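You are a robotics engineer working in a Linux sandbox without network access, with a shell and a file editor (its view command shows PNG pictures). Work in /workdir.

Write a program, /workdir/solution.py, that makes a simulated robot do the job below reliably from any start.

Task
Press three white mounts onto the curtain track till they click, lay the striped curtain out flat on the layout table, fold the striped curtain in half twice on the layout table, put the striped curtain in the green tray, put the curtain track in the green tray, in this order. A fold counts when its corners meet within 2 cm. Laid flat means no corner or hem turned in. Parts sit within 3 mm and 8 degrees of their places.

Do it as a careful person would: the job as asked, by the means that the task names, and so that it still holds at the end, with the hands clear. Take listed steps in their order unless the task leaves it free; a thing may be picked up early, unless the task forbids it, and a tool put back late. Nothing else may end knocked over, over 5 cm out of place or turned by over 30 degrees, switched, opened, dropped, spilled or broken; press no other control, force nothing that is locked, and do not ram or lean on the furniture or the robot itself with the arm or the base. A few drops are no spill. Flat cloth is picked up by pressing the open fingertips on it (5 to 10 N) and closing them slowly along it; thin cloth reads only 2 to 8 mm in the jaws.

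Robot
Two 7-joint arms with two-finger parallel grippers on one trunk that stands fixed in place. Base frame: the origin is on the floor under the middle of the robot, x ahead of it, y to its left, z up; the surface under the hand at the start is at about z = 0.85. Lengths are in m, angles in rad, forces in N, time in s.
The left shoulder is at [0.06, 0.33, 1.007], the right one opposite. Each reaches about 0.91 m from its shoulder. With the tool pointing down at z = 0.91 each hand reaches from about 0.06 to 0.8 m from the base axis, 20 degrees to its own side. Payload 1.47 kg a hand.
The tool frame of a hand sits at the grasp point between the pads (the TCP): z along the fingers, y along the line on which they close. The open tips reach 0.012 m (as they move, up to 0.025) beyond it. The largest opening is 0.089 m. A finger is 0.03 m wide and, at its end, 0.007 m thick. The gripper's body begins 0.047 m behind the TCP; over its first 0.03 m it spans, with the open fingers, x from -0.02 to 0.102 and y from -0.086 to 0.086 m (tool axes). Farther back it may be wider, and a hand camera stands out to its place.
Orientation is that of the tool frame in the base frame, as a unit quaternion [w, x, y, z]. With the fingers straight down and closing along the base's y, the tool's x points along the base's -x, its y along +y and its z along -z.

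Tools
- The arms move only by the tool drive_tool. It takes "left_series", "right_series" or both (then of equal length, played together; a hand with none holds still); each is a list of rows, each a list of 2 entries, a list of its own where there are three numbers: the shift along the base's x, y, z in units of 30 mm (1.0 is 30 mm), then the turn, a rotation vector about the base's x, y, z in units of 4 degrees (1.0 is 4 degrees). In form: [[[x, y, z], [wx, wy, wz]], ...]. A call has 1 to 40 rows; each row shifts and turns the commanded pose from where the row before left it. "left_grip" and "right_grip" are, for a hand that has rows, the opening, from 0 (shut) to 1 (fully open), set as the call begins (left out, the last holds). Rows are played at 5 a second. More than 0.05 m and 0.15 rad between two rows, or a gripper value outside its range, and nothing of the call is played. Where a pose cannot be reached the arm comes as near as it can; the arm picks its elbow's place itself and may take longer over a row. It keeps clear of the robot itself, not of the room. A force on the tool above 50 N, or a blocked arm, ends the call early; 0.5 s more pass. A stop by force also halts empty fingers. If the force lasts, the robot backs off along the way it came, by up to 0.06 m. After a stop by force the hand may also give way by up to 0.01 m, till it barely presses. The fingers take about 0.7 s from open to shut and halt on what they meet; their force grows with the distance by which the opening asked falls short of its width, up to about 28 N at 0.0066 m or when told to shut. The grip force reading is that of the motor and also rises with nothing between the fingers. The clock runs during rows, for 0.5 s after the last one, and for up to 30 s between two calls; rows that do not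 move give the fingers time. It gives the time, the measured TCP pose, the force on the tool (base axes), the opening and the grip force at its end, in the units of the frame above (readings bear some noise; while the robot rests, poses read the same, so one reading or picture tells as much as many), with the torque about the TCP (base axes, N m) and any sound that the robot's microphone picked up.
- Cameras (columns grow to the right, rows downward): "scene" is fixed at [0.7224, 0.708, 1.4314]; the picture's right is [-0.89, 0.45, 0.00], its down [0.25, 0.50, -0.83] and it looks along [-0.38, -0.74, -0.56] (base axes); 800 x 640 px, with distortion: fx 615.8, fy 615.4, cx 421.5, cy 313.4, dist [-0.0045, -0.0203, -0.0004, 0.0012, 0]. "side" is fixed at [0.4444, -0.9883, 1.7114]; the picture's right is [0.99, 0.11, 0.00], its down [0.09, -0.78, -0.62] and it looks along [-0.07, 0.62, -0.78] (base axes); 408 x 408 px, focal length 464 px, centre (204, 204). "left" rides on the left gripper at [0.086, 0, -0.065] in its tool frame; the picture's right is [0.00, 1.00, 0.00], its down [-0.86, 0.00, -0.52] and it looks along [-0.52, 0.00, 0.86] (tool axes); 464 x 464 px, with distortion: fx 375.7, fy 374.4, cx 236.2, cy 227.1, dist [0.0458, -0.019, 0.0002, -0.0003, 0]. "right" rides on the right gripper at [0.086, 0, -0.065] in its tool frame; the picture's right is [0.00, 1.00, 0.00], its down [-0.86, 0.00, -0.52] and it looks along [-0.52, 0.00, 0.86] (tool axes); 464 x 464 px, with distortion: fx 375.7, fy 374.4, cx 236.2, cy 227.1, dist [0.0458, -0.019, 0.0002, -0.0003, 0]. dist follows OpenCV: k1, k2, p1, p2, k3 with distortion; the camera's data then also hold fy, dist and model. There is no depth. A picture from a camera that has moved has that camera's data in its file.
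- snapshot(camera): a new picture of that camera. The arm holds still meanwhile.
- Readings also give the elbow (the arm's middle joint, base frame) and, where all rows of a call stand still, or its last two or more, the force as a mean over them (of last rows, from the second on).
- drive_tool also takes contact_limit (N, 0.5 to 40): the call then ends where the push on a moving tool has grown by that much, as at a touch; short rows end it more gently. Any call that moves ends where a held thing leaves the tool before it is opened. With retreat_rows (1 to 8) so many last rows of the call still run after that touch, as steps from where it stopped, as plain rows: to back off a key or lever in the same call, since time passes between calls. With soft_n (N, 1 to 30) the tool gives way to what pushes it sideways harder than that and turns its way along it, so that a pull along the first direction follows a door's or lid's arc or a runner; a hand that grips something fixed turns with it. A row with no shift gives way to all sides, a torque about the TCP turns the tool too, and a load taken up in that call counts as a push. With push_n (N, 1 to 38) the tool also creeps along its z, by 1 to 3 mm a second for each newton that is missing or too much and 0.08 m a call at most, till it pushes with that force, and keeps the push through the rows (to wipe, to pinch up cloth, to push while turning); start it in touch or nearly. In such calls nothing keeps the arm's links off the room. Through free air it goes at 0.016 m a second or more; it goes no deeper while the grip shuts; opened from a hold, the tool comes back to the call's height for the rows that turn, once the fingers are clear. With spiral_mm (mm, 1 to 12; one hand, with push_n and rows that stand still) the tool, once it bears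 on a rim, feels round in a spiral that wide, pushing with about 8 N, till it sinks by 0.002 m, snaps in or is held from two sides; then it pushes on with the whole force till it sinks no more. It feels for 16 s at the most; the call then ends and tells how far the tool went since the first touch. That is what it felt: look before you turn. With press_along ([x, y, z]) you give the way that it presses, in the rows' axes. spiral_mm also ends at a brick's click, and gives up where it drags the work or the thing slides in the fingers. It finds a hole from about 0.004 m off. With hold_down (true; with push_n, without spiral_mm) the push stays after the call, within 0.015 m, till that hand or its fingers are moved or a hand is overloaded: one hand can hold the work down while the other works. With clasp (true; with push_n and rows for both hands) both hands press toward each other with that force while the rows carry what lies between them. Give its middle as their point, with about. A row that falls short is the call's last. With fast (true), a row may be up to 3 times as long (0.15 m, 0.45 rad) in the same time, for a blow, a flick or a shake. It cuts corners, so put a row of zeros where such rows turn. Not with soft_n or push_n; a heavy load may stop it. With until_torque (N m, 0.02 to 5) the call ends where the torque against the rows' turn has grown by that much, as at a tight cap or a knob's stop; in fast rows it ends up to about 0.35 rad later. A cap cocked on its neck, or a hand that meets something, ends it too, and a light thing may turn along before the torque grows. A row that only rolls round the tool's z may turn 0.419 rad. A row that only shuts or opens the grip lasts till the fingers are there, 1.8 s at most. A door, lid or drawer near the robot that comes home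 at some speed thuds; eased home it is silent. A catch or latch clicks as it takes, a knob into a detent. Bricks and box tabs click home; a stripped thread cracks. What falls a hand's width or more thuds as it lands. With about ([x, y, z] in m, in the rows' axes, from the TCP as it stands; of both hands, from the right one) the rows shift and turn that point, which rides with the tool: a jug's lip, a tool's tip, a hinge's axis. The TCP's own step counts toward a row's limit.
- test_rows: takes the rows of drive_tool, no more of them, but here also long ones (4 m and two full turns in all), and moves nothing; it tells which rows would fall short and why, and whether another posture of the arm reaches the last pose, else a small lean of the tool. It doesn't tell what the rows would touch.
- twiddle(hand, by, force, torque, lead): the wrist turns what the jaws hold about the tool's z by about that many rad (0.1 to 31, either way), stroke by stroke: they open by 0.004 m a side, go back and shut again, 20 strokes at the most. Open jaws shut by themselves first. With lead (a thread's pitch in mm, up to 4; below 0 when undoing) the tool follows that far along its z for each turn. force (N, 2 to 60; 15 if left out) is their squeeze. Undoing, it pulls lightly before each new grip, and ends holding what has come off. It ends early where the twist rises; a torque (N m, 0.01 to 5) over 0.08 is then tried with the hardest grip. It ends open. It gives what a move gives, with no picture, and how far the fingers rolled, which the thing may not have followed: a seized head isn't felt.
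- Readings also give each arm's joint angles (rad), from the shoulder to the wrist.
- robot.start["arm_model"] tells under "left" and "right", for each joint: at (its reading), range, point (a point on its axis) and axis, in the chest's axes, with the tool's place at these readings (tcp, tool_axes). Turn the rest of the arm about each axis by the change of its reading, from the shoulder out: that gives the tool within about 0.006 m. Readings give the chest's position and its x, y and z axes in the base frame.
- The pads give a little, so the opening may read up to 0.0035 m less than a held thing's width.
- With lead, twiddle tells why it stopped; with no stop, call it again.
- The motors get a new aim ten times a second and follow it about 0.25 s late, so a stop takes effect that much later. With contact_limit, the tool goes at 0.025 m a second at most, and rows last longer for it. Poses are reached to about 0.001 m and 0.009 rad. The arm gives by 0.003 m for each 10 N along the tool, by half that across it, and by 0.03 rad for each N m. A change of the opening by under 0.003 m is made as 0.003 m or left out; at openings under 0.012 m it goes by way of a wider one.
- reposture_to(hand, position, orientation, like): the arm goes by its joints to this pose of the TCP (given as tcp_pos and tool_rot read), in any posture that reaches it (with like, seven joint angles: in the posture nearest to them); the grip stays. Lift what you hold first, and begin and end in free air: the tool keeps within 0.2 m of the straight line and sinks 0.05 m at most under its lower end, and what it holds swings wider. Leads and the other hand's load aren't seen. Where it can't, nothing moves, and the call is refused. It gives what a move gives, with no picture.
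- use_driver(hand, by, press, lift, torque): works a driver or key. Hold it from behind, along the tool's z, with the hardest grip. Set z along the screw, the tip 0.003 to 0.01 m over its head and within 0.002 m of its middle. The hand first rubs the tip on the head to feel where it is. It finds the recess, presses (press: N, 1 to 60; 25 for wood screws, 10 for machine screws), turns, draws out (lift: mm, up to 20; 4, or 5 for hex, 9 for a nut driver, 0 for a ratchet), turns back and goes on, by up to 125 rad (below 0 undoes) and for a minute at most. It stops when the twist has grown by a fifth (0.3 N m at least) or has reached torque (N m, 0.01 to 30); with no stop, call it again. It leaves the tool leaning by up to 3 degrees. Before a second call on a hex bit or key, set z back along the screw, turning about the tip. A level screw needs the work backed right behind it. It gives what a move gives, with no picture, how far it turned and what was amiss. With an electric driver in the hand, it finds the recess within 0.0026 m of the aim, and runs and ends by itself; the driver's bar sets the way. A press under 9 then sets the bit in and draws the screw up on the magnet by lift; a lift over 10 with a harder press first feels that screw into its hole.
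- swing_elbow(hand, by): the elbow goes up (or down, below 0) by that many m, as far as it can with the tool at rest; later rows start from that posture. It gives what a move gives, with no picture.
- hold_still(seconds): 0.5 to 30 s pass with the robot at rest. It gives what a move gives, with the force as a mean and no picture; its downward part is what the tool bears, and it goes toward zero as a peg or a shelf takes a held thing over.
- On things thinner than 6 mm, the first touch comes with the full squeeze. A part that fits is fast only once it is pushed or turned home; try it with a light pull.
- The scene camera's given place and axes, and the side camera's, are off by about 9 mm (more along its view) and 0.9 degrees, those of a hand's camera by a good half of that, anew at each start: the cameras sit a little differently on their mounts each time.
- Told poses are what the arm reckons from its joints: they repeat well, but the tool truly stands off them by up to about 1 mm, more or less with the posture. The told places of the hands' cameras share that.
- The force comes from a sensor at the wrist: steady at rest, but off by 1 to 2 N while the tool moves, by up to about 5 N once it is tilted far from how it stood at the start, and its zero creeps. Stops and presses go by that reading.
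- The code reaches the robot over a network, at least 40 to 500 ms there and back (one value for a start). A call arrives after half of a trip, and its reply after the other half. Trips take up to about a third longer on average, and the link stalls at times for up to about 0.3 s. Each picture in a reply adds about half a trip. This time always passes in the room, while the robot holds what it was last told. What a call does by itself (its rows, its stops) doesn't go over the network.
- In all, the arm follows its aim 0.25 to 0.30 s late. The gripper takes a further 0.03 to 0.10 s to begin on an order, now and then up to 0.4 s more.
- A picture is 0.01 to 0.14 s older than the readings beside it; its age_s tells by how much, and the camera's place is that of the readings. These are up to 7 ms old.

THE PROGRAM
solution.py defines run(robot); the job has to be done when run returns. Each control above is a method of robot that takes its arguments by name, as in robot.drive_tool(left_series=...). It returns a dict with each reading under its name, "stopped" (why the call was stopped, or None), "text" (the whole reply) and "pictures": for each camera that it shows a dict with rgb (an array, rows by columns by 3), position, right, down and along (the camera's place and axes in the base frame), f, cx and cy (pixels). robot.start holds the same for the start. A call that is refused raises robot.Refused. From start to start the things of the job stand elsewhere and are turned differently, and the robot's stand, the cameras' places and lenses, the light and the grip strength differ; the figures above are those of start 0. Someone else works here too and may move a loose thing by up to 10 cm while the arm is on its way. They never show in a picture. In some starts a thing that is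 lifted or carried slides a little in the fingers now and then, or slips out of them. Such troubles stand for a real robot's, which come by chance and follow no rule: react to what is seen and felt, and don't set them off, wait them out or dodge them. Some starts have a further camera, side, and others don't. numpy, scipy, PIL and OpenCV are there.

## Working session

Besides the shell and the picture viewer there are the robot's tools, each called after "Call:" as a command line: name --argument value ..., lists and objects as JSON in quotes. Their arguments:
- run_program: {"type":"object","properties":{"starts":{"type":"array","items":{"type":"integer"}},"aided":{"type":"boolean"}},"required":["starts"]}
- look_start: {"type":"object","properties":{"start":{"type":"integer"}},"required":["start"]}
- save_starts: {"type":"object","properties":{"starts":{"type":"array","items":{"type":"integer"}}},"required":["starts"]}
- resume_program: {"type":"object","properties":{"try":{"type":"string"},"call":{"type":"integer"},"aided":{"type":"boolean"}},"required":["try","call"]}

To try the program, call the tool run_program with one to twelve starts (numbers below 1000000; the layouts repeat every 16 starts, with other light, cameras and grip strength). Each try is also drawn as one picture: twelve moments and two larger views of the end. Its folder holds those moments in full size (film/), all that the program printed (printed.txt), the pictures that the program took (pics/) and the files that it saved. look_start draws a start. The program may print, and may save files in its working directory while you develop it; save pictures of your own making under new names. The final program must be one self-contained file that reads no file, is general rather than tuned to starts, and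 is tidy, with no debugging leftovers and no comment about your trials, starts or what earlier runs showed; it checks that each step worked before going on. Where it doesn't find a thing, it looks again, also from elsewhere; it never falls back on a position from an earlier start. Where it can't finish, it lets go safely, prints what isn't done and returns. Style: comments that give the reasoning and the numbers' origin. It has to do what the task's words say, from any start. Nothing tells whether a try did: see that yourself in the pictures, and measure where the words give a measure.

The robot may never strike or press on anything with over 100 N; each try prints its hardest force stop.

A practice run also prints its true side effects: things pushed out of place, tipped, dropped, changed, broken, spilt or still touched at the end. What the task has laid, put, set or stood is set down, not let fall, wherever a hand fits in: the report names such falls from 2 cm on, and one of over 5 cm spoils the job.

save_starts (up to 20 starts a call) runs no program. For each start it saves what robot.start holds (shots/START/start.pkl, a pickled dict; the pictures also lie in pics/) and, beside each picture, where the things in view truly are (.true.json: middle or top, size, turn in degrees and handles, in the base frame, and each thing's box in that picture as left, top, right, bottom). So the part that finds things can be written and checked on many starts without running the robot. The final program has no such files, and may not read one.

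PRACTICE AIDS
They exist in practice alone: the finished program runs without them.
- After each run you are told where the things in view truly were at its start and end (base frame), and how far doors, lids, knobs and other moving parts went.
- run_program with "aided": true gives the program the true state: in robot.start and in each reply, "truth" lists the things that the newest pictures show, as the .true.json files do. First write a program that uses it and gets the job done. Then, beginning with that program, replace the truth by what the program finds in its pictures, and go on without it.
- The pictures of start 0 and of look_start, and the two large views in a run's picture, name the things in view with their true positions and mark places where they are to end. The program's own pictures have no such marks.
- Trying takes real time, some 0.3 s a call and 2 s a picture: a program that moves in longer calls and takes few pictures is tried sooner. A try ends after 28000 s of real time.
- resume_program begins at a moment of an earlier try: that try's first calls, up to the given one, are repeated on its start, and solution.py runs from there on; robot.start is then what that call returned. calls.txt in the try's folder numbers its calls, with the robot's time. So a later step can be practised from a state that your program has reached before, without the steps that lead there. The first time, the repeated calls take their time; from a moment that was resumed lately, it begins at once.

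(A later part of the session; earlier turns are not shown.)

```bash
cd /workdir; ls; ls prog dev; wc -l prog/*; cat prog/70_curtain.py
```

```text
dev
mont.py
pics
prog
prog_058
prog_060
runs
shots
solution.py
src
start0
summ.py
tools.py
view
dev:
build.sh
cal_test.py
cl.py
counter
cv.py
cz.py
f2.py
folds.py
hang.py
hang2.py
hov.py
jaw.py
last.py
lastpics.py
ls.py
mk_state.py
mock.py
off.py
pm.py
rp.py
sc.py
stages.py
t1.py
t10.py
t11.py
t12.py
t13.py
t14.py
t15.py
t16.py
t17.py
t18.py
t19.py
t2.py
t20.py
t21.py
t22.py
t23.py
t24.py
t25.py
t26.py
t27.py
t28.py
t29.py
t3.py
t30.py
t31.py
t32.py
t33.py
t34.py
t35.py
t36.py
t37.py
t4.py
t5.py
t6.py
t7.py
t8.py
t9.py
tr.py
var1.py
var10.py
var11.py
var12.py
var13.py
var14.py
var15.py
var16.py
var2.py
var3.py
var4.py
var5.py
var6.py
var7.py
var8.py
var9.py
wrap.py
z.py

prog:
10_base.py
20_pictures.py
30_parts.py
40_cloth.py
50_arms.py
60_track.py
70_curtain.py
80_run.py
  153 prog/10_base.py
  190 prog/20_pictures.py
  253 prog/30_parts.py
  188 prog/40_cloth.py
  146 prog/50_arms.py
  364 prog/60_track.py
  364 prog/70_curtain.py
   14 prog/80_run.py
 1672 total
# ---------------------------------------------------------------------------------- the curtain

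PINCH_Z = TABLE + 0.029     # the fingertips are just above flat cloth
OPENING, FORCE, STRETCH, LEAN, STEER, TOW = (0.05, 0.04), 7, 0, 0.5, True, 0.028


@dataclass
class Pinch:
    """Where the jaws end up. The inner finger stays put while the outer one comes in from the
    side `outward` and gathers an arch of cloth; with no such side both fingers move."""
    pose: Pose
    outward: np.ndarray = (0.0, 0.0)
    opening: float = 0.04
    # For a pinch at one end of an edge:
    along: np.ndarray = None        # the direction in which that edge leaves its corner
    inward: np.ndarray = None       # and that of the other edge
    corner: np.ndarray = None

    @staticmethod
    def across(corner, k, deep):
        """Across a corner, for its edge k: from the bare table, or deep with both fingers on the cloth."""
        along, inward = corner.edges[k], corner.edges[1 - k]
        outward = -(along + inward) / norm(along + inward)
        return Pinch(Pose(at_height(corner.xy - (0.058 if deep else 0.034) * outward, PINCH_Z), heading(normal(outward))),
                     outward, 0.04, along, inward, corner.xy)

    @staticmethod
    def astride(end, along, aside, opening):
        """Astride a line that is to become a crease, that far from its end."""
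        return Pinch(Pose(at_height(end + aside * along, PINCH_Z), heading(along)),
                     np.zeros(2), opening, along, normal(along), end)

    def inset(self):
        """How far the jaws are from the corner: along the edge, and into the cloth."""
        return np.linalg.solve(np.array([self.along, self.inward]).T, self.pose.p[:2] - self.corner)

    def slant(self):
        """The angle between the jaws and the edge."""
        return math.asin(min(abs(self.outward @ self.along), 1))

    def opened(self, gap):
        return self.pose.shifted(np.multiply(self.outward, gap / 2))


@dataclass
class Edge:
    """An edge of the curtain as two hands carry it."""
    middle: np.ndarray      # between the two TCPs
    direction: float        # from the right hand to the left
    gap: float
    trail: float            # 1: the cloth lies to the left of that direction, -1: right, 0: hangs

    def moved(self, ahead, height, trail):
        """Shifted to the right of its direction, which as a rule is away from the robot, with the
        fingertips that high."""
        return replace(self, trail=trail, middle=at_height(
            self.middle[:2] - ahead * normal(unit(self.direction)), TABLE + TIP + height))


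@dataclass
class Hold:
    """A way for the two hands to take an edge by its corners."""
    pinches: dict
    turns: dict         # half turns by which each hand differs from having its camera outside
    length: float       # of the edge
    drop: float         # of the cloth, from that edge to the opposite one
    cost: float

    def insets(self):
        return np.array([self.pinches[hand].inset() for hand in HANDS])

    def free(self):
        """The length of cloth that hangs from the jaws."""
        return self.drop - self.insets()[:, 1].mean()

    def gap(self):
        return norm(self.pinches['left'].pose.p - self.pinches['right'].pose.p)

    def pose(self, hand, edge):
        """The jaws are parallel to cloth that hangs, and turn back to their slant as it trails."""
        side, pinch, across = SIDE[hand], self.pinches[hand], unit(edge.direction)
        deeper, swing = pinch.inset()[1] - self.insets()[:, 1].mean(), edge.trail * PI / 2
        offset = at_height(side * edge.gap / 2 * across + deeper * math.sin(swing) * normal(across), -deeper * math.cos(swing))
        return within_reach(hand, Pose(edge.middle + offset, edge.direction + PI * (side > 0)
                                       + side * edge.trail * pinch.slant() + PI * self.turns[hand]))

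    def through(self, *edges):
        return {hand: [self.pose(hand, edge) for edge in edges] for hand in HANDS}


def holds(pinches, length, drop, cost=0.0):
    """The ways in which both arms can take these two pinches and then hold them side by side."""
    for pair in (dict(zip(HANDS, pinches)), dict(zip(HANDS, pinches[::-1]))):
        turn = wrap(PI / 2 - heading(pair['left'].corner - pair['right'].corner))
        taken, turns = {}, {}
        for hand, pinch in pair.items():
            # The edge has to end up running straight across to the other hand.
            hanging = Pose([0.3, 0.14 * SIDE[hand], 0.9], PI / 2 + PI * (hand == 'left'))
            change = wrap(2 * (heading(pinch.along) - pinch.pose.yaw)) / 2 + turn \
                + wrap(-SIDE[hand] * PI / 2 - heading(pinch.along) - turn)
            for extra in (PI, 0):
                start = legal(hand, replace(pinch.pose, yaw=pinch.pose.yaw + extra))
                count = round((start.yaw + change - hanging.yaw) / PI)
                end = replace(hanging, yaw=hanging.yaw + PI * count)
                if feasible(hand, start, replace(pinch, pose=start).opened(pinch.opening), end) \
                        and abs(legal(hand, end).yaw - end.yaw) < 1 and (hand not in turns or count % 2 == 0):
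                    taken[hand], turns[hand] = replace(pinch, pose=start), count
        if len(turns) == 2 and abs(turn) < 1.9:
            yield Hold(taken, turns, length, drop, cost + 0.2 * abs(turn))


class CurtainWork:
    """Laying out, folding and stowing the striped curtain."""

    def __init__(self, arms, table):
        self.arms, self.table = arms, table
        self.near = table.plan.xy[table.to_curtain == 0].mean(0)
        self.handled = False

    def look(self):
        """The curtain from above, with the hands clear of it."""
        for attempt in range(4):
            hand = 'left' if self.near[1] > -0.12 else 'right'
            self.arms.travel({hand: overhead((np.clip(self.near[0] - 0.08, 0.32, 0.46), self.near[1]), 1.33)})
            cloth = Cloth([self.arms.look(hand)], self.near, self.table)
            if not cloth.found:
                cloth = Cloth(self.arms.survey(attempt), (0.5, 0), self.table)
            if cloth.found:
                self.near = cloth.centre
                if cloth.whole or attempt:
                    return cloth
        raise GiveUp('the curtain is nowhere to be seen')

    # -- handling cloth

    def holding(self, hands):
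        return all(0.0007 < self.arms.width(hand) < 0.02 for hand in hands)

    def work_jaws(self, pinches, shares, force):
        """Open or shut the jaws in steps, pressing on the table, with the inner fingers at rest."""
        for share in shares:
            gap = share * max(pinch.opening for pinch in pinches.values())
            self.arms.move({hand: pinch.opened(gap).z(self.arms.pose(hand).p[2]) for hand, pinch in pinches.items()},
                           gap, push_n=force)

    def pinch(self, pinches, first=7):
        """Take the cloth. A hand that gets none tries again, deeper in and with more force,
        while the other holds on, for every pinch leaves a crease."""
        arms, todo = self.arms, pinches
        for hand, pinch in pinches.items():
            pinch.pose = legal(hand, pinch.pose)
        for attempt, force in enumerate((first, 10, 10)):
            opening = max(pinch.opening for pinch in todo.values())
            poses = {hand: pinch.opened(opening) for hand, pinch in todo.items()}
            if attempt:
                arms.move({hand: pose.up(0.03) for hand, pose in poses.items()}, opening, rest=1)
            elif not arms.travel({hand: pose.z(0.945) for hand, pose in poses.items()}, opening):
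                return False
            arms.move(poses, step=0.03)
            arms.stay(todo, rest=2, push_n=force)
            self.work_jaws(todo, (0.75, 0.5, 0.25, 0), force)
            arms.move({hand: arms.pose(hand).up(0.008) for hand in todo}, rest=2)
            todo = {hand: pinch for hand, pinch in todo.items() if not self.holding([hand])}
            if not todo:
                self.handled = True
                return True
            arms.move({hand: arms.pose(hand).up(0.03) for hand in todo})
            for pinch in todo.values():
                pinch.pose, pinch.opening = pinch.opened(-0.012), pinch.opening + 0.008
        self.release(pinches)
        return False

    def release(self, hands):
        """Open wide, so that the arch in the jaws can spread, and lift the hands away."""
        self.arms.stay(hands, 0.06)
        self.arms.rise()

    def spread(self, hold, edge):
        """Undo the pinches: press on the cloth, and let the outer fingers stroke the arches flat."""
        arms, pinches = self.arms, {}
        for hand in HANDS:
            pose = hold.pose(hand, edge).z(PINCH_Z)
            closing = normal(unit(pose.yaw))
            pinches[hand] = Pinch(pose, -closing * np.sign(edge.trail * normal(unit(edge.direction)) @ closing),
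                                  hold.pinches[hand].opening / 2 + 0.04)
        arms.move({hand: pinch.pose for hand, pinch in pinches.items()})
        arms.stay(HANDS, rest=2, push_n=4)
        self.work_jaws(pinches, (0.33, 0.67, 1), 4)
        arms.rise()

    def lead(self, paths, **options):
        """Move the held cloth; if it slips from a hand, lower it and let go."""
        self.arms.move(paths, step=0.03, **options)
        if self.holding(paths):
            return True
        self.arms.move({hand: self.arms.pose(hand).at([0.5, self.arms.pose(hand).p[1], PINCH_Z + 0.02]) for hand in paths})
        self.release(paths)
        return False

    def hang(self, hold, y, gap):
        """Lift the held cloth till it hangs free, just beyond the table's near edge."""
        top = Edge(np.array([self.table.edge, y, 0]), PI / 2, gap, 0).moved(-0.04, hold.free() + 0.03, 0)
        if hold.free() < 0.25:
            paths = {hand: [self.arms.pose(hand).z(top.middle[2])] for hand in HANDS}
        else:   # the arms get that high only near the robot
            paths = {hand: [self.arms.pose(hand).z(0.95), hold.pose(hand, top.moved(0.11, hold.free() - 0.03, 0))]
                     for hand in HANDS}
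        self.near = np.array([self.table.edge + 0.2, y])
        return top if self.lead({hand: paths[hand] + [hold.pose(hand, top)] for hand in HANDS}, rest=2) else None

    def comb(self, hold, top, path):
        """Let the cloth's end down past the table's edge and draw it along the path. Set down on
        the top, a hem that curls the wrong way would turn under; the edge combs it out."""
        return self.lead(hold.through(top, top.moved(0, hold.free() - 0.04, 0))) and self.lead(hold.through(*path))

    # -- laying out

    def drag(self, cloth):
        """Draw the heap out by the right end of its tape, which frees the two left corners."""
        ends = cloth.tape_ends()
        start = ends[0] if ends else cloth.centre
        # The two corners come to lie 0.17 m nearer and 0.13 m farther than the hand.
        goal = max(grid([self.table.edge + 0.21], np.arange(-0.24, -0.165, 0.01)),
                   key=lambda xy: min(self.table.room(xy[None]), 0.06) - 0.1 * xy[1])
        if start[1] < -0.1:
            start, goal = ends[1] if ends else start, np.array([0.5, 0.3])
        if self.pinch({'left': Pinch(Pose(at_height(start, PINCH_Z), PI / 2), opening=0.035)}):
            here = self.arms.pose('left')
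            if self.lead({'left': [here.z(0.905), here.at(at_height(goal, 0.905))]}):
                self.release(['left'])

    def pull_aside(self, track):
        """Move the heap by 8 cm, to where there is most room."""
        cloth = self.look()
        shift = max(ring(0, 0.08), key=lambda shift: min(self.table.room(cloth.outline + shift),
                                                         track.distance(cloth.outline + shift).min()))
        if self.pinch({'left': Pinch(Pose(at_height(cloth.centre, PINCH_Z), PI))}):
            lifted = self.arms.pose('left').z(CLEAR)
            if self.lead({'left': [lifted, lifted.shifted(shift).z(0.92)]}):
                self.release(['left'])

    @staticmethod
    def lay_holds(cloth):
        """Ways to lift the curtain by an edge; a straight, short edge is the best."""
        for a, b, doubt in cloth.edges():
            short = a.taped != b.taped
            length, drop = (CLOTH_SHORT, CLOTH_LONG) if short else (CLOTH_LONG, CLOTH_SHORT)
            if norm(b.xy - a.xy) < length + 0.025:
                pinches = [Pinch.across(a, 0, short or not a.clear), Pinch.across(b, 1, not (short and b.clear))]
                for hold in holds(pinches, length, drop, doubt + (not short)):
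                    if hold.pinches['right'].corner is a.xy:    # else the edge would be turned over
                        yield hold

    def lay(self, hold):
        """Draw the curtain over the table's edge and out, so that it trails flat behind."""
        arms, full = self.arms, hold.length - hold.insets()[:, 0].sum()
        top = self.pinch(hold.pinches) and self.hang(hold, 0, max(min(hold.gap(), full) - 0.012, 0.2))
        if top:
            arms.move(hold.through(replace(top, gap=full + 0.02)), contact_limit=3)
            top.gap = (arms.pose('left').p - arms.pose('right').p)[1] - 0.004
            end = top.moved(0.1 + hold.free(), 0.014, 1)
            if self.comb(hold, top, [end.moved(-0.24, 0.07, 0.5), end]):
                self.spread(hold, end)

    # -- folding

    @staticmethod
    def fold_holds(cloth, folds):
        """Ways to take the curtain by the line that halves its long sides. It is not quite a
        rectangle, so that line is set square to them rather than through their middles."""
        box = cloth.quadrangle()[0]
        a, b, c, d = np.roll(box, int(norm(box[1] - box[0]) < norm(box[2] - box[1])), 0)
        long = b - a + c - d
        along = normal(long) / norm(long)
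        length = (c + d - a - b) @ along / 2
        # With a camera between them the hands have to be 0.175 apart.
        aside = min((length - 0.175) / 2, 0.018)
        pinches = [Pinch.astride(box.mean(0) - way * length / 2 * along, way * along, aside, OPENING[folds]) for way in (1, -1)]
        return [hold for hold in holds(pinches, length, norm(long) / 4 - 0.02) if hold.turns['left'] == 0 or not folds]

    def fold(self, hold, y, turn):
        """Lift the curtain by its middle, so that the halves hang side by side, and draw it out
        flat again. No finger comes near the corners, so they lie as they hung. On the way it is
        steered to the right by `turn`."""
        arms, free = self.arms, hold.free()
        top = self.pinch(hold.pinches, FORCE) and self.hang(hold, y, hold.gap() + STRETCH)
        if not top:
            return
        path = [top.moved(0.05, free - 0.04, 0)]
        step = 0.047 if turn else (free + 0.07) / 7
        for k, height in enumerate(np.linspace(free - 0.04, 0.014, 8)[1:]):
            bend = turn / 12 * (k < 6)
            ahead = replace(path[-1], direction=path[-1].direction - bend).moved(step, height, 0)
            path.append(replace(ahead, direction=ahead.direction - bend))
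        if self.comb(hold, top, path):
            back = normal(unit(path[-1].direction))
            leaning = {hand: tilted(arms.pose(hand), LEAN * back) for hand in HANDS}
            arms.move(leaning)
            arms.stay(HANDS, 0.025)
            arms.move({hand: pose.drawn_back(0.06) for hand, pose in leaning.items()}, step=0.02)
            self.near = path[-1].middle[:2] + free / 2 * back

    def fold_twice(self):
        """Lay the curtain flat and fold it; returns it as it then lies, and whether that is right."""
        cloth = self.lay_flat()
        for folds, (y, turn) in enumerate(((0, 0), (0.08, PI / 2) if STEER else (0.04, 0))):
            for _ in range(2):      # a pinch that takes nothing leaves it as it was
                ways = self.fold_holds(cloth, folds)
                if ways:
                    self.fold(min(ways, key=lambda hold: hold.cost), y, turn)
                cloth = self.look()
                if cloth.flaw(folds) > 0.02:
                    break
            if not self.well_folded(cloth, folds + 1):
                return cloth, False
        return cloth, True

    # -- stowing

    def tray(self):
        for attempt in range(3):
            pictures = look_at_tray(self.arms) + (self.arms.survey(attempt) if attempt else [])
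            tray = find_tray(pictures, (0.46, -0.48))
            if tray:
                return tray
        raise GiveUp('the tray is nowhere to be seen')

    def tow(self, cloth, tray):
        """Draw the packet by the middle of its second crease over the rim and into the tray.
        It stays low and under tension all the way; if it hung, its layers would part."""
        box = cloth.quadrangle()[0]
        sides = [(box[k - 1], box[k]) for k in range(4) if norm(box[k] - box[k - 1]) > norm(box[k - 1] - box[k - 2])]
        a, b = max(sides, key=lambda side: sum(side) @ (1, -1))
        inward = normal(b - a) / norm(b - a)
        if not self.pinch({'right': Pinch(Pose(at_height((a + b) / 2 + TOW * inward, PINCH_Z), heading(a - b)), -inward, TOW + 0.016)}):
            return
        start = self.arms.pose('right')
        way = 0.4 * norm(start.p[:2] - tray.across(0.14))
        # A Bezier curve that sets out square to the crease and comes in square to the tray's side.
        knots = np.array([start.p[:2], start.p[:2] - way * inward, tray.across(0.14 + way), tray.across(0.14)])
        points = [np.array([(1 - t) ** 3, 3 * t * (1 - t) ** 2, 3 * t * t * (1 - t), t ** 3]) @ knots
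                  for t in np.linspace(0, 1, 12)[1:]] + [tray.across(v) for v in np.linspace(0.11, -0.085, 8)]
        path, tail = [], start.p[:2] + 0.1 * inward
        for xy in points:
            # The packet follows like a trailer, and the jaws turn with it.
            tail = xy + 0.1 * (tail - xy) / norm(tail - xy)
            height = np.interp((xy - tray.centre) @ normal(unit(tray.angle)),
                               [-0.085, 0.03, 0.1, 0.17, 0.24], [0.02, 0.055, 0.085, 0.085, 0.02])
            path.append(Pose(at_height(xy, TABLE + TIP + height), start.yaw + wrap(heading(tail - xy) - heading(inward))))
        if self.lead({'right': path[:6]}) and self.lead({'right': path[6:16]}) and self.lead({'right': path[16:]}):
            self.release(['right'])
        self.near = self.arms.pose('right').p[:2] + (0, 0.08)

    def stow(self, cloth):
        """Bring the packet into the tray; returns it as it then lies, and whether it is in."""
        for _ in range(3):
            tray = self.tray()
            self.tow(cloth, tray)
            cloth = self.look()
            if self.tray().holds(cloth.outline):
                return cloth, True
            if cloth.flaw(2) > 0.035:
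                break
        return cloth, False
```

```bash
cd /workdir; cat prog/10_base.py prog/50_arms.py prog/80_run.py
```

```text
"""Fit three mounts to a curtain track, lay out and fold a curtain, and put both in the tray.

All looking is done with the two hand cameras, which are first calibrated on the grain of the
table. Every step is a loop of look, act, look again, so whatever slips or is moved is simply
found anew. Sizes of things were measured in the pictures; those of the robot are from its data.
"""
import math
from dataclasses import dataclass, replace
from itertools import permutations, product

import cv2
import numpy as np
from scipy.optimize import least_squares
from scipy.spatial.transform import Rotation

PI = math.pi
HANDS = ('left', 'right')
SIDE = {'left': 1, 'right': -1}
OTHER = {'left': 'right', 'right': 'left'}
SHOULDER = {'left': np.array([0.06, 0.33, 1.007]), 'right': np.array([0.06, -0.33, 1.007])}
OPEN = 0.089                        # widest opening of the jaws
TIP = 0.025                         # fingertips beyond the TCP with the jaws nearly shut
FINGER = 0.03                       # width of a finger
TABLE = 0.85

MOUNT_HEIGHT, MOUNT_HEAD, MOUNT_NECK = 0.022, 0.026, 0.017
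ON_SIDE = 1.27                      # tilt of a mount that rests on the rims of head and foot
TRACK_LENGTH, TRACK_WIDTH, TRACK_TOP = 0.312, 0.018, TABLE + 0.012
STUD_PITCH, STUD_HEIGHT, STUD_WIDTH = 0.115, 0.008, 0.0055
CLOTH_LONG, CLOTH_SHORT = 0.40, 0.32    # the white tape runs along a long edge
TRAY_SIZE, TRAY_RIM, TRAY_FLOOR = (0.37, 0.28), TABLE + 0.035, TABLE + 0.004


class GiveUp(Exception):
    """A step could not be done, even after trying again."""


# ---------------------------------------------------------------------------------- geometry

def wrap(angle):
    return (angle + PI) % (2 * PI) - PI


def unit(angle):
    return np.array([math.cos(angle), math.sin(angle)])


def heading(v):
    return math.atan2(v[1], v[0])


def norm(v):
    return np.linalg.norm(v, axis=-1)


def normal(v):
    """The level vector turned a quarter turn to the left."""
    return np.array([-v[1], v[0]])


def grid(xs, ys):
    return [np.array([x, y]) for x in xs for y in ys]


def at_height(xy, z):
    xy = np.asarray(xy, float)[..., :2]
    return np.concatenate([xy, np.full(xy.shape[:-1] + (1,), z)], -1)


@dataclass
class Pose:
    """A tool pose. At yaw 0 the fingers point down and the camera is on the robot's side; the
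    tool is then tilted so that the fingers point along `lean`, whose length is the angle."""
    p: np.ndarray
    yaw: float
    lean: np.ndarray = (0.0, 0.0)

    def __post_init__(self):
        self.p, self.lean = np.array(self.p, float), np.array(self.lean, float)

    def axes(self):
        tilt = Rotation.from_rotvec([self.lean[1], -self.lean[0], 0])
        return (tilt * Rotation.from_rotvec([0, 0, self.yaw])).as_matrix() @ np.diag([-1., 1., -1.])

    def toward(self, other, t):
        return Pose(self.p + t * (other.p - self.p), self.yaw + t * (other.yaw - self.yaw),
                    self.lean + t * (other.lean - self.lean))

    def at(self, p):
        return replace(self, p=p)

    def z(self, z):
        return self.at(at_height(self.p, z))

    def shifted(self, xy):
        return self.at(self.p + at_height(xy, 0))

    def up(self, dz):
        return self.z(self.p[2] + dz)

    def drawn_back(self, distance):
        """Moved back along the fingers."""
        return self.at(self.p - distance * self.axes()[:, 2])


def azimuth(hand, p):
    return heading(np.asarray(p)[:2] - SHOULDER[hand][:2])


def legal(hand, pose):
    """The same pose with its yaw in the one turn that the last joint allows. That turn begins
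    at the arm's azimuth; crossing its end would swing the elbow down onto the table."""
    start = azimuth(hand, pose.p)
    return replace(pose, yaw=start + SIDE[hand] * ((SIDE[hand] * (pose.yaw - start)) % (2 * PI)))


def yaw_room(hand, pose):
    """How far the last joint is from its limit, in rad."""
    return abs(wrap(pose.yaw - azimuth(hand, pose.p)))


def reach_room(hand, pose):
    """Reach to spare, in m. By the arm model the wrist centre lies 0.247 behind the TCP and
    0.076 toward the shoulder, and gets at most 0.649 from the shoulder."""
    along = pose.axes()[:, 2]
    wrist = pose.p - 0.247 * along - SHOULDER[hand]
    outward = wrist - along * (wrist @ along)
    return 0.649 - norm(wrist - 0.076 * outward / norm(outward))


def pitched(point, yaw, pitch, depth):
    """The pose, tilted about the closing line, that has `point` that deep beyond the TCP."""
    return Pose(point, yaw, pitch * unit(yaw)).drawn_back(depth)


def tilted(pose, lean):
    """The pose given that lean about its fingertips."""
    return replace(pose.drawn_back(-TIP), lean=lean).drawn_back(TIP)


def within_reach(hand, pose):
    """The pose with its fingers pointing just so far outward that the arm gets there."""
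    for slant in np.arange(0, 0.6, 0.05):
        reaching = tilted(pose, slant * unit(azimuth(hand, pose.p)))
        if reach_room(hand, reaching) > 0.012:
            break
    return reaching


def feasible(hand, *poses):
    return all(reach_room(hand, p) > 0.008 and yaw_room(hand, p) > 0.45 for p in poses)


# ---------------------------------------------------------------------------------- moving

PARK = {hand: Pose([0.33, 0.45 * SIDE[hand], 1.1], PI) for hand in HANDS}
CLEAR = 0.965       # TCP height at which the fingertips pass over the heaped curtain (7 cm high)


def overhead(xy, z):
    """The pose whose camera, set at 0.54 rad to the fingers, looks straight down on xy."""
    return Pose([xy[0] - 0.04, xy[1], z], PI, (0.54, 0))


class Arms:
    """The robot, moved by poses instead of rows, with calibrated pictures."""

    def __init__(self, robot):
        self.robot, self.readings = robot, robot.start
        self.errors = {hand: np.zeros(6) for hand in HANDS}
        self.clicks = 0         # mounts heard to snap on, less those heard to pop off

    def call(self, control, **arguments):
        """Work a control; returns why it was stopped, or None."""
        reply = getattr(self.robot, control)(**arguments)
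        for line in reply['text'].splitlines():
            if 'heard:' in line:
                self.clicks += line.count('snap') - line.count('pop')
        self.readings = {**self.readings, **reply}
        return reply['stopped']

    def pose(self, hand):
        p = self.readings[f'{hand}_tcp_pos']
        axes = Rotation.from_quat(np.roll(self.readings[f'{hand}_tool_rot'], -1)).as_matrix()
        slant = max(norm(axes[:2, 2]), 1e-9)
        lean = axes[:2, 2] / slant * math.atan2(slant, -axes[2, 2])
        yaw = -heading((Pose(p, 0, lean).axes().T @ axes)[:, 0])
        # The last joint tells in which turn the yaw lies.
        rough = azimuth(hand, p) + SIDE[hand] * (self.readings[f'{hand}_joint angles'][6] + PI)
        return Pose(p, rough + wrap(yaw - rough), lean)

    def width(self, hand):
        return self.readings[f'{hand}_grip_width']

    def force(self, hand):
        return np.array(self.readings[f'{hand}_contact_force'])

    def holds(self, hand, least, most):
        return least < self.width(hand) < most and self.readings[f'{hand}_grip_force'] > 12

    def look(self, hand):
        self.call('snapshot', camera=hand)
        return Picture(self.readings['pictures'][hand], self.pose(hand), self.width(hand),
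                       self.errors[hand])

    def move(self, paths, opening=None, step=0.04, turn=0.13, rest=0, **options):
        """Lead one or both hands through their poses, in rows of at most `step` and `turn`,
        and add `rest` rows that stand still. Returns why it was stopped, or None."""
        legs = {hand: [self.pose(hand)] + (path if isinstance(path, list) else [path])
                for hand, path in paths.items()}
        rows = {hand: [] for hand in paths}
        for stage in zip(*(zip(poses, poses[1:]) for poses in legs.values())):
            count = math.ceil(max(max(norm(b.p - a.p) / step, 1e-6,
                                      math.hypot(b.yaw - a.yaw, norm(b.lean - a.lean)) / turn)
                                  for a, b in stage))
            for hand, (a, b) in zip(legs, stage):
                poses = [a.toward(b, i / count) for i in range(count + 1)]
                for old, new in zip(poses, poses[1:]):
                    spin = Rotation.from_matrix(new.axes() @ old.axes().T).as_rotvec(degrees=True)
                    rows[hand].append([((new.p - old.p) / 0.03).tolist(), (spin / 4).tolist()])
        for hand in rows:
            rows[hand] += [[[0, 0, 0], [0, 0, 0]]] * rest
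            if opening is not None:
                options[f'{hand}_grip'] = opening / OPEN
        for first in range(0, len(rows[hand]), 40):
            series = {f'{hand}_series': rows[hand][first:first + 40] for hand in rows}
            stopped = self.call('drive_tool', **series, **options)
            if stopped:
                return stopped
        return None

    def stay(self, hands, opening=None, rest=1, **options):
        """Work the jaws or press without moving."""
        return self.move({hand: [] for hand in hands}, opening, rest=rest, **options)

    def arrived(self, goals, within):
        return all(norm(self.pose(hand).p - goal.p) < within
                   and abs(wrap(self.pose(hand).yaw - goal.yaw)) < 0.1 for hand, goal in goals.items())

    def settle(self, goals, within):
        """Move to the goals and take out what the arms fall short by."""
        for _ in range(3):
            if self.arrived(goals, within):
                break
            self.move(goals, rest=1)
        return self.arrived(goals, within)

    def rise(self, z=CLEAR):
        low = {hand: self.pose(hand).z(z) for hand in HANDS if self.pose(hand).p[2] < z - 0.005}
        if low:
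            self.move(low)

    def travel(self, goals, opening=OPEN):
        """Take empty hands up, across and down to their goals; a hand without one makes room."""
        ends = {hand: legal(hand, goals.get(hand, PARK[hand])) for hand in HANDS}
        self.rise()
        self.move({hand: end.z(max(end.p[2], CLEAR)) for hand, end in ends.items()}, opening,
                  step=0.07, turn=0.28, rest=1, fast=True)
        for hand in HANDS:
            self.unwind(hand, ends[hand])
        return self.settle({hand: ends[hand] for hand in goals}, 0.004)

    def unwind(self, hand, pose):
        """Bring the elbow back above the line from shoulder to wrist. Left to itself it drifts
        round the shoulder, till it hangs low over the table or the first joint is at its limit."""
        if abs(self.readings[f'{hand}_joint angles'][2]) < 1.1:
            return
        # On the way the tool may sink by 0.05 m.
        here, pose = self.pose(hand), pose.z(max(pose.p[2], CLEAR + 0.04))
        if here.p[2] < CLEAR + 0.035:
            self.move({hand: here.z(pose.p[2])})
        turn = azimuth(hand, pose.p)
        try:
            self.call('reposture_to', hand=hand, position=pose.p.tolist(),
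                      orientation=np.roll(Rotation.from_matrix(pose.axes()).as_quat(), 1).tolist(),
                      like=[-SIDE[hand] * turn, 0, 0, 1.8, 0, 1.2, SIDE[hand] * (pose.yaw - turn) - PI])
        except self.robot.Refused:
            self.call('swing_elbow', hand=hand, by=0.15)

    def calibrate(self):
        """Look at the bare middle of the table from several sides and heights."""
        shots = [(hand, self.look(hand)) for hand in HANDS]
        for view in (lambda side: Pose([0.5, 0.16 * side, 0.99], 0.0),
                     lambda side: Pose([0.52, 0.16 * side, 0.99], PI),
                     lambda side: overhead((0.52, 0.2 * side), 1.25)):
            self.travel({hand: view(SIDE[hand]) for hand in HANDS})
            shots += [(hand, self.look(hand)) for hand in HANDS]
        self.errors = camera_errors(shots)

    def survey(self, attempt=0):
        """Three pictures that cover the table; each attempt takes them from other places."""
        x, y = [(0.5, 0.0), (0.58, 0.06), (0.44, -0.06)][attempt % 3]
        left, middle, right = (overhead((x, y + aside), 1.26) for aside in (0.32, 0, -0.32))
        self.travel({'left': left, 'right': middle})
        pictures = [self.look(hand) for hand in HANDS]
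        self.travel({'left': left, 'right': right})
        return pictures + [self.look('right')]


# ---------------------------------------------------------------------------------- the job

def run(robot):
    arms = Arms(robot)
    try:
        arms.calibrate()
        track = TrackWork(arms)
        curtain = CurtainWork(arms, track.park_track())
        place = curtain.into_tray(curtain.fold_twice(curtain.lay_flat()))
        track.into_tray(place)
        print('Done.')
    except GiveUp as trouble:
        print(f'Not done: {trouble}.')
    arms.travel({})
```

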